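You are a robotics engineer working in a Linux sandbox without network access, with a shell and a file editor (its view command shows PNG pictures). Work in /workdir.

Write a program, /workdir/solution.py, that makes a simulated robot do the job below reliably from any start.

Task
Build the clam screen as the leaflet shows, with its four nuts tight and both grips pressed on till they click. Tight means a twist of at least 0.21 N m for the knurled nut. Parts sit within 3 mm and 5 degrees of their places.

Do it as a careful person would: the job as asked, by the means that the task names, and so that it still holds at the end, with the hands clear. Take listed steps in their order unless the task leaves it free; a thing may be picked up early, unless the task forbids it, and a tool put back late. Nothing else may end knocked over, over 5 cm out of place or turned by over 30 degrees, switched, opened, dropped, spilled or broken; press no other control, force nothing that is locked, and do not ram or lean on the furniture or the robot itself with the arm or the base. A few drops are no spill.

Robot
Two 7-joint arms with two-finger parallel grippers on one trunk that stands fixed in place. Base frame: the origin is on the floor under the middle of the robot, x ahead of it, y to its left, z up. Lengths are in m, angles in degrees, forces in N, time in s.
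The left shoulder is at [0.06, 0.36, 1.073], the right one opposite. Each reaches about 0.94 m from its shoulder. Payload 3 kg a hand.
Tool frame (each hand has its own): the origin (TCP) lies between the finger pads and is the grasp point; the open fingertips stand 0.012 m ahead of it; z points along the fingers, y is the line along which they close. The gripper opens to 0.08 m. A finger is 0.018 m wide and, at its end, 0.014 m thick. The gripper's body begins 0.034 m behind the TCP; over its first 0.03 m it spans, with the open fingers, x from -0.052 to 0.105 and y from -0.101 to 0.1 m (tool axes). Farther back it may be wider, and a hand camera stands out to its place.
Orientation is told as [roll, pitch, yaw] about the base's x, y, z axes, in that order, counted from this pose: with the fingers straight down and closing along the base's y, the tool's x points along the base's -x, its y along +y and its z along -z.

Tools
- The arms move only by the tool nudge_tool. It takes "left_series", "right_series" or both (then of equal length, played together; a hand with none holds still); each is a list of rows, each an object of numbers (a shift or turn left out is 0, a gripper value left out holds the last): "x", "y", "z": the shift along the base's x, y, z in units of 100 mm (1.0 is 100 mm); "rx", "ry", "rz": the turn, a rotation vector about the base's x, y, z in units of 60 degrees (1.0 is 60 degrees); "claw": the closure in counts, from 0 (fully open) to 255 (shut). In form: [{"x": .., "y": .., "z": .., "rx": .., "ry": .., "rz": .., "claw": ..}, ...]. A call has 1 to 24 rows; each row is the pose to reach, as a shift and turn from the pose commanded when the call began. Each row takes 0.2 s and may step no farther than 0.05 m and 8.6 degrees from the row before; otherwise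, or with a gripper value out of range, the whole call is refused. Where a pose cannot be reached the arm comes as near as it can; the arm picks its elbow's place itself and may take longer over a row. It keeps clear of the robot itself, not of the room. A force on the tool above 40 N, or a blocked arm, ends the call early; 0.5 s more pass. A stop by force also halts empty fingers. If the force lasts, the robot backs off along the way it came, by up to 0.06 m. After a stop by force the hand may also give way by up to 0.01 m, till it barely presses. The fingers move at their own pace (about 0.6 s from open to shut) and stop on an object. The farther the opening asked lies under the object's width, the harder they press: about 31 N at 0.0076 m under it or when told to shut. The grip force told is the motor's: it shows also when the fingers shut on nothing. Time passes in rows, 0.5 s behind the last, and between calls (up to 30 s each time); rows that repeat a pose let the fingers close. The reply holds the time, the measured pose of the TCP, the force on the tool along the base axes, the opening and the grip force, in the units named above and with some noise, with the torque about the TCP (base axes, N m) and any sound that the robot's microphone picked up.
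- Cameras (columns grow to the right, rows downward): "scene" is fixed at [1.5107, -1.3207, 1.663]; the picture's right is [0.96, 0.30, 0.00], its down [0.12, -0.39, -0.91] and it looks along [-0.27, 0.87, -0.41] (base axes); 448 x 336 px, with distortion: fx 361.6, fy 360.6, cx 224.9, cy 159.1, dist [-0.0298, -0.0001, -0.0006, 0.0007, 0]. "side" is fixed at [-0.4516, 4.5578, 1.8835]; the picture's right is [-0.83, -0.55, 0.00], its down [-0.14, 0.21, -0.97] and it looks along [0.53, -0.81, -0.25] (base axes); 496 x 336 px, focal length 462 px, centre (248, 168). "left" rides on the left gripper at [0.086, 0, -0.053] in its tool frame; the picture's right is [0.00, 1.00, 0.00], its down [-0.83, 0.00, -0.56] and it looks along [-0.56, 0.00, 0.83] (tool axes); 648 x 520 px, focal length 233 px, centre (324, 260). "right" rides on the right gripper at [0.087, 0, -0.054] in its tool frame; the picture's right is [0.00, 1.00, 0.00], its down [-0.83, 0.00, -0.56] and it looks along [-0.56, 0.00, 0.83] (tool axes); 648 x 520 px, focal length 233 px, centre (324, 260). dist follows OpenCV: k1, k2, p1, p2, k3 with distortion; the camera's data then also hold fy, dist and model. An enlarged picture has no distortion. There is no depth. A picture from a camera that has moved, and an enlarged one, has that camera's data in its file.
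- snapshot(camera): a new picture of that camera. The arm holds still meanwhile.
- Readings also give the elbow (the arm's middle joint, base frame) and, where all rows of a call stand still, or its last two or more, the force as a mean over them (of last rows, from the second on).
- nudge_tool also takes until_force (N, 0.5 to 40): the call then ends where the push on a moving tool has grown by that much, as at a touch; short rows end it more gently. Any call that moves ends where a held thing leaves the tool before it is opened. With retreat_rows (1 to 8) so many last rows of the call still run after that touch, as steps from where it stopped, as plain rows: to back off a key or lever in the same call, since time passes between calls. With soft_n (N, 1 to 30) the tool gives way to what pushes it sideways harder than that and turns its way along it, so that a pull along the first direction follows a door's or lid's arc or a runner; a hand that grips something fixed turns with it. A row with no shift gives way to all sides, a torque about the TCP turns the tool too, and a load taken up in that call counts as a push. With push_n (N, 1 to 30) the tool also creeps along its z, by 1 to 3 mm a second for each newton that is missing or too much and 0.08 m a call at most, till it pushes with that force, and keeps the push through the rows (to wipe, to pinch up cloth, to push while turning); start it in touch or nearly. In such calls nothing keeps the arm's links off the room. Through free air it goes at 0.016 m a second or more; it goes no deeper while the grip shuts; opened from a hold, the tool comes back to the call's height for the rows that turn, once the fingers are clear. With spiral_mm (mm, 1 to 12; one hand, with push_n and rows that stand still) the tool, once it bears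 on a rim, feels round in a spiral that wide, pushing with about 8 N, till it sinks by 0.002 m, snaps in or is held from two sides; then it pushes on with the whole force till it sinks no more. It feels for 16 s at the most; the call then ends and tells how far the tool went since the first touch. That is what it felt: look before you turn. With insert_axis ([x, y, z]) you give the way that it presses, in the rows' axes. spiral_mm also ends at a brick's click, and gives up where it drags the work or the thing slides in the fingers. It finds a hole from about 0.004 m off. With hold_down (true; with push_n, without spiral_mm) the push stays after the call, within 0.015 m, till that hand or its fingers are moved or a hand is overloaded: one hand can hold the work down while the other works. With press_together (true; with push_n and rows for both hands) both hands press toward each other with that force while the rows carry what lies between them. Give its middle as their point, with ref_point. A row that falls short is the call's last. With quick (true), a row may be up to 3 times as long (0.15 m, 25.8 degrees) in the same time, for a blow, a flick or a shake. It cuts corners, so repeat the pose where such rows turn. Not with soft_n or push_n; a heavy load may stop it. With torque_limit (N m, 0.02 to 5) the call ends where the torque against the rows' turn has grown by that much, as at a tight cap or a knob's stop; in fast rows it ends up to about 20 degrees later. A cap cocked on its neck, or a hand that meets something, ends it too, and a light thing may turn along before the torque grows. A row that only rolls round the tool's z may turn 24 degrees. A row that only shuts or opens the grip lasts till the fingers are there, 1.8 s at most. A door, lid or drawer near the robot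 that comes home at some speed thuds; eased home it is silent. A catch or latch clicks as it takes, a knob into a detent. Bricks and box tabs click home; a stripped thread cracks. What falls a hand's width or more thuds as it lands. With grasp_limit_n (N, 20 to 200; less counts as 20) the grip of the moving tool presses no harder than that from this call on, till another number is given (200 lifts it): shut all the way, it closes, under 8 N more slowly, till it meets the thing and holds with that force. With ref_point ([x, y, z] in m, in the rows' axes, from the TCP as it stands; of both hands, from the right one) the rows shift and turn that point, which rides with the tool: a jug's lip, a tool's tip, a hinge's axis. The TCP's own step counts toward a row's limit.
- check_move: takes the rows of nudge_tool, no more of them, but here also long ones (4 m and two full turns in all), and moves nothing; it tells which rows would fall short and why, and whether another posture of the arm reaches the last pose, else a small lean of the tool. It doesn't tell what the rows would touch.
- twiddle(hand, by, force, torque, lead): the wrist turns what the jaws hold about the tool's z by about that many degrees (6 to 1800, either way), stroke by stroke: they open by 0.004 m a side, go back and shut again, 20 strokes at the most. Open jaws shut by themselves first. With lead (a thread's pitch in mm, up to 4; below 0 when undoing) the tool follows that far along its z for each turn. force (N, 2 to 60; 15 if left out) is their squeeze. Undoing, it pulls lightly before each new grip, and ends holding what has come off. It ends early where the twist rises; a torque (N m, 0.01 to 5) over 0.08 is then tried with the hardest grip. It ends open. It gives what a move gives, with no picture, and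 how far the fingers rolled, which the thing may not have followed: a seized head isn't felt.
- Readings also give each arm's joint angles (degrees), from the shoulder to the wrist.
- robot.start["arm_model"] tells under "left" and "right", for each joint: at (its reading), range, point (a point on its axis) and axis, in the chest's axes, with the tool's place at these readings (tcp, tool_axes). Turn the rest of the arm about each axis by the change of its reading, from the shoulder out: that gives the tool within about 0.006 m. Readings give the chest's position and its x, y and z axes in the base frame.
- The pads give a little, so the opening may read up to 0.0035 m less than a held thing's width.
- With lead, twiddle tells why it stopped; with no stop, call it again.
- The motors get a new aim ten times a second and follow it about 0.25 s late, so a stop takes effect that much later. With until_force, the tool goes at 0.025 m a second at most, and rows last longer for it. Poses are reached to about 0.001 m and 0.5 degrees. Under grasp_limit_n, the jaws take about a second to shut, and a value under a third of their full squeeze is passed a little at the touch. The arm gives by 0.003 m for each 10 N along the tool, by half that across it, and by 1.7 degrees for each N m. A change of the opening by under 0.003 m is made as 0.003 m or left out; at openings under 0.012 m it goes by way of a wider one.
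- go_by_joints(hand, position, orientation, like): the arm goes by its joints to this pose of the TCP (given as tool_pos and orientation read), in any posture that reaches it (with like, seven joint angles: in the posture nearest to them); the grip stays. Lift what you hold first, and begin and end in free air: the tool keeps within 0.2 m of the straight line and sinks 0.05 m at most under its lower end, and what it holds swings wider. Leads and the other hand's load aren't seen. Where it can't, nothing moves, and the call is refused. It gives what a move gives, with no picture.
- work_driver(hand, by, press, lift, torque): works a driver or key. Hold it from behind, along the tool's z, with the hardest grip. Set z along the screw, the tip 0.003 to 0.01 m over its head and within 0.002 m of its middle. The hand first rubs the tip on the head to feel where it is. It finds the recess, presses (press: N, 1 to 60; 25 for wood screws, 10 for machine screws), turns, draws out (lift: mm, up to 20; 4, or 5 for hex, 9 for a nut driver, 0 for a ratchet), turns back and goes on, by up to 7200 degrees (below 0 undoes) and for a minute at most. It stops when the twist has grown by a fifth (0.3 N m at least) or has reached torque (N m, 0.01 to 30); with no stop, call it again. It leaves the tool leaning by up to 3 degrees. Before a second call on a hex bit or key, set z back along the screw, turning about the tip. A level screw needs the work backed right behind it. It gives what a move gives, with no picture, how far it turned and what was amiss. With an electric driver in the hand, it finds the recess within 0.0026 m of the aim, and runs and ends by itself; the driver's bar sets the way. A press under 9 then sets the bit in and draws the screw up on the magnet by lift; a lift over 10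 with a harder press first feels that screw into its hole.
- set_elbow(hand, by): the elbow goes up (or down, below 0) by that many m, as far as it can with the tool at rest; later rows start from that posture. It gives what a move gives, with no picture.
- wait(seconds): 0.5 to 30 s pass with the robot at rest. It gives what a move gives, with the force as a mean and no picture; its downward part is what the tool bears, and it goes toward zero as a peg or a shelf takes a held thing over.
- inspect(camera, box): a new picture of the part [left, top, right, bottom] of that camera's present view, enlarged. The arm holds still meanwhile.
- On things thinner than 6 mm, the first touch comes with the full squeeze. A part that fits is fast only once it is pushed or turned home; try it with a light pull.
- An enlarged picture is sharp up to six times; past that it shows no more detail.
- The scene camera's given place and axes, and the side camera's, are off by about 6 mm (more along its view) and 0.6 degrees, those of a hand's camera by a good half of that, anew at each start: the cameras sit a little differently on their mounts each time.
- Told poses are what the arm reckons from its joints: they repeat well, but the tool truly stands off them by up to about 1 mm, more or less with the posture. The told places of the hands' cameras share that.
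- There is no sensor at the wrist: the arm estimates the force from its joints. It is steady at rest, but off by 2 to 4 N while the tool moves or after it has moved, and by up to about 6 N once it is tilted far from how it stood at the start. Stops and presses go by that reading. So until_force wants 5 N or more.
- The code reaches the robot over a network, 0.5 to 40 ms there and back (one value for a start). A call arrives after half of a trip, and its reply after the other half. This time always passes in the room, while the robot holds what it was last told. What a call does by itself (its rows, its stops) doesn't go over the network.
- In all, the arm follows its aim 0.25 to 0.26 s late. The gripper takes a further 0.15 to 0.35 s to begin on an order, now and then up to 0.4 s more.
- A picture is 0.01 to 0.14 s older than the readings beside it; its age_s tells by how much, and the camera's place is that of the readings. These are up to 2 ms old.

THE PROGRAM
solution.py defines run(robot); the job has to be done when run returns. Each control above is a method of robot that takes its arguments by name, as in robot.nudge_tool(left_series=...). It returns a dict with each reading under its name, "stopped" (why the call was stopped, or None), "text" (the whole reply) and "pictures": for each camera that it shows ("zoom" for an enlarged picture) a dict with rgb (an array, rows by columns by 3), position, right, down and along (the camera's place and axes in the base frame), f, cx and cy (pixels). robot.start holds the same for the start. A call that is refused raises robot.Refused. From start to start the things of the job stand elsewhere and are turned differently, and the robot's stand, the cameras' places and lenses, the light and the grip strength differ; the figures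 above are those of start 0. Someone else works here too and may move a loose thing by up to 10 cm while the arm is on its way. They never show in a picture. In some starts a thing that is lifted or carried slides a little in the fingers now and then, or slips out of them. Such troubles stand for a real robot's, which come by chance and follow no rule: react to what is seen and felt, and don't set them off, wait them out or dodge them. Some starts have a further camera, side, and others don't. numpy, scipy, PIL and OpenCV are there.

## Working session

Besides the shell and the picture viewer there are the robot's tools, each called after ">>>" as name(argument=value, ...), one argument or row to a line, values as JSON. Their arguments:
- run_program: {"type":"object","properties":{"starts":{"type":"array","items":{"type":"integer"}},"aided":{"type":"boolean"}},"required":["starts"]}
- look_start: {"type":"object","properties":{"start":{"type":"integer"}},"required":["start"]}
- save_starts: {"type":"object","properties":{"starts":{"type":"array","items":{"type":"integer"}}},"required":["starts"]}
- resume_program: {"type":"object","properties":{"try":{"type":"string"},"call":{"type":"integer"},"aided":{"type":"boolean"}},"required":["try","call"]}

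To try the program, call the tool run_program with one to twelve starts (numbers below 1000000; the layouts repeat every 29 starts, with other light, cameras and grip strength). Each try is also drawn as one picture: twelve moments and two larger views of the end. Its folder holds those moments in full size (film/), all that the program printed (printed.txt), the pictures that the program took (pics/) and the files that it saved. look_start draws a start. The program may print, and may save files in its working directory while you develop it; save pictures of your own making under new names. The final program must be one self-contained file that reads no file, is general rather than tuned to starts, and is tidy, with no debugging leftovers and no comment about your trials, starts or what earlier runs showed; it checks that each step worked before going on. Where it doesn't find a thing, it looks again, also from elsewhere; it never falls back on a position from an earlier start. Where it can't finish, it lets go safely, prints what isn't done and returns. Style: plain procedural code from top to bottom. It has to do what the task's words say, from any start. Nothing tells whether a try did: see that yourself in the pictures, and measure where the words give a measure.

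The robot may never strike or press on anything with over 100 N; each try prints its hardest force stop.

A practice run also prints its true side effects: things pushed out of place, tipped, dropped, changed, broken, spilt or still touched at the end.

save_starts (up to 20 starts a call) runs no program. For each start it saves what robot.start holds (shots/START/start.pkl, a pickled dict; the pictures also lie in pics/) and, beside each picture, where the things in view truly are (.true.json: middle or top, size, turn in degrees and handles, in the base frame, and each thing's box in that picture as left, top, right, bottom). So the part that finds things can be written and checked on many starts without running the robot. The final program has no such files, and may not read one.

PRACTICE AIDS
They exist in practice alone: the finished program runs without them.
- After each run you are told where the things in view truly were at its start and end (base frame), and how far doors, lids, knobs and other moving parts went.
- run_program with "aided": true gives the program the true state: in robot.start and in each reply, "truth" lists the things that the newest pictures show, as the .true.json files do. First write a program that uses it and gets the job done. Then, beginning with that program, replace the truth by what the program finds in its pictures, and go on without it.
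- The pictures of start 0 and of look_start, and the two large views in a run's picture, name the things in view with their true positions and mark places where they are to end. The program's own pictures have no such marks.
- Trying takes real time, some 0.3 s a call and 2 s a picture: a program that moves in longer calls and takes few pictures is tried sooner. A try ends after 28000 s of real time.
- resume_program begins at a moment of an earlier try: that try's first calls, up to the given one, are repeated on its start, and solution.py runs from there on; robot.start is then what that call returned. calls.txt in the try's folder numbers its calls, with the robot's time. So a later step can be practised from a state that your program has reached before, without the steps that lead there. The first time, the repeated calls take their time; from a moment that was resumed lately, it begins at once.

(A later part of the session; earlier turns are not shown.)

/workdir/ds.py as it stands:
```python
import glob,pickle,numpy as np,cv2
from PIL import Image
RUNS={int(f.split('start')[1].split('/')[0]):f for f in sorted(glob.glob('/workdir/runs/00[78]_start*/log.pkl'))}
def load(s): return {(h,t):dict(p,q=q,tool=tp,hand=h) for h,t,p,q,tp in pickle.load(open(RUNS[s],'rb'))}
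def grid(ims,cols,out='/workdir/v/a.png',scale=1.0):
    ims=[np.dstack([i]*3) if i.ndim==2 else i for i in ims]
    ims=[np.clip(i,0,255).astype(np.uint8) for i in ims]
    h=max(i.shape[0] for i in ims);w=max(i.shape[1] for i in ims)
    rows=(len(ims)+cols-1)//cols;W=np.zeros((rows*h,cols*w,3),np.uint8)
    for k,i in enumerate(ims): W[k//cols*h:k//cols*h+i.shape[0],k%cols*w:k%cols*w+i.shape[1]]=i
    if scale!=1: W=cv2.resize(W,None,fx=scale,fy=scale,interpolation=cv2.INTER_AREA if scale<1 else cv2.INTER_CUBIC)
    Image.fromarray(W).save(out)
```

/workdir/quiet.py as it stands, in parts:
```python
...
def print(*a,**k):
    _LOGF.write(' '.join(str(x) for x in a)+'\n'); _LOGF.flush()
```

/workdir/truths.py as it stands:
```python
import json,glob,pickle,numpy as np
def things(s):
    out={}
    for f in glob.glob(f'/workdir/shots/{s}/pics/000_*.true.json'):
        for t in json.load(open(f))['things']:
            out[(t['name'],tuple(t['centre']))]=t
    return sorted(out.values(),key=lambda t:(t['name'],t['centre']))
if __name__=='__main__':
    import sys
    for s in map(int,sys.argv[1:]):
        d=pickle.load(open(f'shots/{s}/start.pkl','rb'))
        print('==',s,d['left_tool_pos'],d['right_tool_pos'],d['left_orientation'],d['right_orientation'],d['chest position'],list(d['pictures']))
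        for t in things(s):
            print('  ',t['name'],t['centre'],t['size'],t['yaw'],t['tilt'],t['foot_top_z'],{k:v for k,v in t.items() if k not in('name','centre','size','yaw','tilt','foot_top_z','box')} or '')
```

```bash
cd /workdir && python3 - <<'E'
from truths import things
import numpy as np,pickle
for s in range(29):
    T=things(s);d=pickle.load(open(f'shots/{s}/start.pkl','rb'))
    f=lambda n:[t for t in T if t['name']==n]
    o='%2d '%s
    o+='F'+' '.join('%.2f,%.2f y%d'%(*t['centre'][:2],t['yaw']) for t in f('screen frame'))
    b=f('screen bar');r=[np.hypot(t['centre'][0]-.06,t['centre'][1]+.36) for t in b]
    o+=' |B%d r%.2f-%.2f y%d yy%.2f'%(len(b),min(r),max(r),b[0]['yaw'],b[0]['centre'][1])
    o+=' |bl '+' '.join('%.2f,%.2f,%.3f y%d t%d'%(*t['centre'],t['yaw'],t['tilt']) for t in f('notched strip'))
    o+=' |rd '+' '.join('%.2f,%.2f,%.3f y%d t%d'%(*t['centre'],t['yaw'],t['tilt']) for t in f('clamp strip'))
    o+=' |n '+' '.join('%.2f,%.2f'%(*t['centre'][:2],) for t in f('knurled nut'))
    o+=' |g '+' '.join('%.2f,%.2f t%d'%(*t['centre'][:2],t['tilt']) for t in f('hand grip'))
    print(o)
print(set(t['name'] for s in range(29) for t in things(s)))
E
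```

```text
 0 F0.87,-0.04 y100 |B7 r0.60-0.84 y19 yy-0.44 |bl 0.79,0.16,0.740 y-1 t0 0.79,0.27,0.740 y-1 t0 |rd 0.78,0.44,0.724 y-151 t0 0.79,0.21,0.736 y-1 t0 |n 0.59,0.17 0.62,0.03 |g 0.58,-0.05 t88 0.68,0.01 t88
 1 F0.85,-0.04 y-83 |B7 r0.57-0.83 y3 yy-0.39 |bl 0.81,0.17,0.740 y-1 t0 0.81,0.28,0.740 y-1 t0 |rd 0.81,0.23,0.736 y-1 t0 0.83,0.38,0.732 y-20 t3 |n 0.62,-0.20 0.70,-0.05 |g 0.61,0.14 t88 0.69,-0.18 t88
 2 F0.78,0.00 y92 |B7 r0.60-0.85 y-6 yy-0.29 |bl 0.74,0.32,0.740 y9 t0 0.74,0.45,0.728 y2 t0 |rd 0.73,0.37,0.736 y9 t0 0.75,0.27,0.736 y9 t0 |n 0.57,-0.20 0.64,-0.03 |g 0.59,-0.10 t88 0.60,0.03 t88
 3 F0.82,-0.13 y-93 |B7 r0.58-0.82 y13 yy-0.47 |bl 0.80,0.20,0.740 y2 t0 0.80,0.10,0.740 y2 t0 |rd 0.79,0.26,0.736 y2 t0 0.80,0.15,0.736 y2 t0 |n 0.60,0.16 0.66,0.03 |g 0.61,0.04 t88 0.64,-0.09 t88
 4 F0.81,-0.18 y10 |B7 r0.62-0.88 y-6 yy-0.42 |bl 0.83,0.14,0.740 y-4 t0 0.84,0.25,0.740 y-4 t0 |rd 0.81,0.36,0.732 y-159 t6 0.84,0.19,0.736 y-4 t0 |n 0.60,-0.28 0.65,0.11 |g 0.60,-0.15 t88 0.62,0.05 t88
 5 F0.81,-0.00 y90 |B7 r0.58-0.84 y5 yy-0.36 |bl 0.74,0.34,0.740 y-1 t0 0.80,0.21,0.737 y10 t3 |rd 0.74,0.29,0.736 y-1 t0 0.74,0.45,0.731 y158 t3 |n 0.61,0.12 0.64,-0.03 |g 0.55,0.20 t88 0.58,0.06 t88
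 6 F0.78,0.08 y-87 |B7 r0.52-0.78 y-5 yy-0.29 |bl 0.72,0.41,0.740 y10 t0 0.74,0.30,0.740 y10 t0 |rd 0.71,0.46,0.736 y10 t0 0.73,0.35,0.736 y10 t0 |n 0.68,-0.11 0.89,-0.13 |g 0.57,0.07 t88 0.92,-0.23 t88
 7 F0.79,-0.08 y-89 |B7 r0.56-0.81 y13 yy-0.43 |bl 0.77,0.24,0.740 y1 t0 0.78,0.09,0.731 y-178 t90 |rd 0.73,0.37,0.727 y-37 t1 0.77,0.18,0.736 y1 t0 |n 0.58,-0.05 0.60,-0.27 |g 0.57,-0.15 t88 0.58,0.04 t88
 8 F0.78,0.00 y-89 |B7 r0.62-0.88 y1 yy-0.32 |bl 0.73,0.44,0.728 y-5 t0 0.74,0.20,0.740 y7 t0 |rd 0.77,0.27,0.736 y3 t0 0.87,0.32,0.736 y179 t4 |n 0.61,0.06 0.63,-0.04 |g 0.54,-0.09 t88 0.58,-0.01 t88
 9 F0.80,-0.08 y-98 |B7 r0.59-0.84 y-5 yy-0.37 |bl 0.75,0.17,0.740 y0 t0 0.81,0.28,0.737 y0 t4 |rd 0.67,0.40,0.727 y-33 t2 0.85,0.22,0.736 y2 t4 |n 0.57,-0.09 0.63,-0.09 |g 0.55,-0.22 t88 0.59,0.08 t88
10 F0.79,-0.01 y-90 |B7 r0.60-0.84 y18 yy-0.40 |bl 0.80,0.24,0.740 y0 t0 0.80,0.35,0.740 y0 t0 |rd 0.75,0.41,0.734 y175 t2 0.80,0.30,0.736 y0 t0 |n 0.56,-0.06 0.66,0.16 |g 0.62,-0.01 t88 0.73,0.17 t88
11 F0.80,-0.12 y-88 |B7 r0.56-0.81 y-1 yy-0.47 |bl 0.74,0.09,0.740 y-3 t0 0.74,0.20,0.740 y-3 t0 |rd 0.74,0.14,0.736 y-3 t0 0.77,0.32,0.731 y-33 t3 |n 0.61,-0.12 0.61,-0.20 |g 0.56,0.01 t88 0.68,-0.31 t88
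12 F0.78,-0.08 y-86 |B7 r0.54-0.80 y3 yy-0.43 |bl 0.74,0.13,0.740 y-7 t0 0.75,0.24,0.740 y-7 t0 |rd 0.71,0.37,0.727 y143 t2 0.74,0.19,0.736 y-7 t0 |n 0.62,0.06 0.63,-0.24 |g 0.55,0.07 t88 0.56,-0.02 t88
13 F0.79,0.01 y-86 |B7 r0.54-0.78 y-15 yy-0.30 |bl 0.78,0.23,0.740 y-5 t0 0.79,0.34,0.740 y-5 t0 |rd 0.77,0.42,0.731 y168 t2 0.78,0.28,0.736 y-5 t0 |n 0.57,-0.07 0.64,-0.00 |g 0.57,-0.02 t88 0.63,-0.15 t88
14 F0.78,-0.02 y-90 |B7 r0.60-0.86 y2 yy-0.38 |bl 0.74,0.16,0.740 y-1 t0 0.74,0.27,0.740 y-1 t0 |rd 0.72,0.41,0.724 y-167 t0 0.74,0.22,0.736 y-1 t0 |n 0.56,0.11 0.58,0.03 |g 0.58,-0.29 t88 0.62,-0.04 t88
15 F0.78,0.04 y-90 |B7 r0.59-0.82 y-21 yy-0.25 |bl 0.77,0.28,0.740 y-5 t0 0.78,0.39,0.740 y-5 t0 |rd 0.77,0.33,0.736 y-5 t0 0.85,0.49,0.727 y10 t3 |n 0.53,0.19 0.60,-0.01 |g 0.56,-0.11 t88 0.58,0.14 t88
16 F0.79,0.01 y-94 |B7 r0.56-0.82 y-6 yy-0.28 |bl 0.68,0.29,0.740 y-14 t0 0.70,0.21,0.740 y-1 t0 |rd 0.69,0.49,0.724 y-170 t0 0.70,0.38,0.736 y-1 t0 |n 0.62,0.12 0.64,-0.05 |g 0.55,-0.14 t88 0.61,-0.13 t88
17 F0.79,-0.12 y-69 |B7 r0.56-0.81 y7 yy-0.45 |bl 0.76,0.14,0.740 y0 t0 0.76,0.24,0.740 y0 t0 |rd 0.76,0.34,0.731 y-14 t3 0.76,0.19,0.736 y0 t0 |n 0.59,0.01 0.60,-0.20 |g 0.53,-0.34 t89 0.75,0.08 t88
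18 F0.79,-0.07 y-100 |B7 r0.51-0.77 y-1 yy-0.38 |bl 0.71,0.17,0.740 y3 t0 0.73,0.40,0.728 y3 t0 |rd 0.71,0.33,0.736 y3 t0 0.71,0.22,0.736 y3 t0 |n 0.58,0.04 0.61,-0.13 |g 0.54,-0.03 t88 0.62,-0.23 t88
19 F0.78,-0.12 y-94 |B7 r0.53-0.79 y1 yy-0.41 |bl 0.73,0.13,0.740 y0 t0 0.73,0.24,0.740 y0 t0 |rd 0.73,0.18,0.736 y0 t0 0.74,0.33,0.732 y168 t3 |n 0.62,0.07 0.64,0.01 |g 0.62,-0.12 t88 0.83,0.07 t88
20 F0.77,-0.07 y-89 |B7 r0.54-0.79 y7 yy-0.47 |bl 0.80,0.27,0.740 y5 t0 0.81,0.17,0.740 y5 t0 |rd 0.77,0.38,0.731 y-26 t3 0.81,0.22,0.736 y5 t0 |n 0.57,-0.03 0.60,-0.17 |g 0.53,-0.26 t88 0.58,0.16 t88
21 F0.77,-0.05 y-90 |B7 r0.58-0.84 y2 yy-0.39 |bl 0.76,0.17,0.740 y-12 t0 0.79,0.27,0.740 y-12 t0 |rd 0.68,0.42,0.724 y5 t0 0.77,0.22,0.736 y-12 t0 |n 0.55,0.08 0.57,0.19 |g 0.58,0.03 t88 0.83,-0.25 t88
22 F0.80,-0.08 y-99 |B7 r0.57-0.82 y2 yy-0.45 |bl 0.73,0.13,0.740 y0 t0 0.73,0.34,0.728 y176 t0 |rd 0.78,0.19,0.733 y175 t3 0.79,0.26,0.733 y-3 t3 |n 0.59,-0.28 0.62,-0.05 |g 0.62,0.01 t88 0.69,-0.28 t88
23 F0.81,-0.03 y-101 |B7 r0.57-0.83 y-1 yy-0.36 |bl 0.75,0.22,0.740 y-16 t0 0.78,0.32,0.740 y-16 t0 |rd 0.75,0.43,0.727 y146 t3 0.76,0.27,0.736 y-16 t0 |n 0.61,-0.09 0.62,0.05 |g 0.60,0.10 t88 0.63,0.13 t88
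24 F0.78,-0.14 y-88 |B7 r0.56-0.81 y1 yy-0.41 |bl 0.76,0.22,0.740 y4 t0 0.77,0.11,0.740 y4 t0 |rd 0.77,0.16,0.736 y4 t0 0.78,0.34,0.732 y150 t3 |n 0.56,0.12 0.64,-0.11 |g 0.56,-0.18 t88 0.60,-0.04 t88
25 F0.81,-0.05 y-75 |B7 r0.52-0.78 y6 yy-0.42 |bl 0.69,0.27,0.740 y-179 t0 0.78,0.19,0.738 y3 t4 |rd 0.71,0.32,0.736 y-4 t0 0.81,0.41,0.724 y174 t0 |n 0.55,-0.08 0.63,0.04 |g 0.58,-0.21 t88 0.62,-0.02 t88
26 F0.79,-0.11 y-83 |B7 r0.57-0.83 y-8 yy-0.43 |bl 0.75,0.17,0.740 y-18 t0 0.78,0.28,0.740 y-18 t0 |rd 0.76,0.23,0.736 y-18 t0 0.80,0.33,0.736 y-18 t0 |n 0.57,0.14 0.62,-0.11 |g 0.61,-0.17 t88 0.63,-0.03 t88
27 F0.81,-0.07 y84 |B7 r0.61-0.87 y-2 yy-0.44 |bl 0.77,0.16,0.740 y10 t0 0.80,0.26,0.736 y-168 t3 |rd 0.72,0.38,0.731 y-24 t3 0.76,0.21,0.736 y10 t0 |n 0.62,-0.19 0.63,-0.11 |g 0.57,0.00 t88 0.64,-0.05 t88
28 F0.77,-0.07 y-86 |B7 r0.56-0.82 y-4 yy-0.37 |bl 0.79,0.27,0.740 y2 t0 0.86,0.13,0.731 y-177 t90 |rd 0.78,0.39,0.731 y-148 t3 0.80,0.22,0.736 y2 t0 |n 0.54,-0.31 0.61,0.01 |g 0.58,-0.06 t88 0.58,-0.20 t88
{'screen bar', 'notched strip', 'clamp strip', 'screen frame', 'hand grip', 'knurled nut'}
```

```bash
cd /workdir && python3 - <<'E'
import ds
d=ds.load(8);print(list(d))
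e=ds.load(28)
ds.grid([d[('right','side')]['rgb'],d[('left','side')]['rgb'],e[('left','mid')]['rgb'],ds.load(7)[('left','mid')]['rgb']],2,scale=0.9)
E
```

```text
[('left', 'side'), ('left', 'mid'), ('left', 'c0'), ('left', 'c1'), ('left', 'c2'), ('left', 'c3'), ('left', 'c4'), ('left', 'c5'), ('left', 'frame'), ('right', 'side'), ('right', 'mid'), ('right', 'c0'), ('right', 'c1'), ('right', 'c2'), ('right', 'c3'), ('right', 'c4'), ('right', 'c5'), ('right', 'frame')]
```

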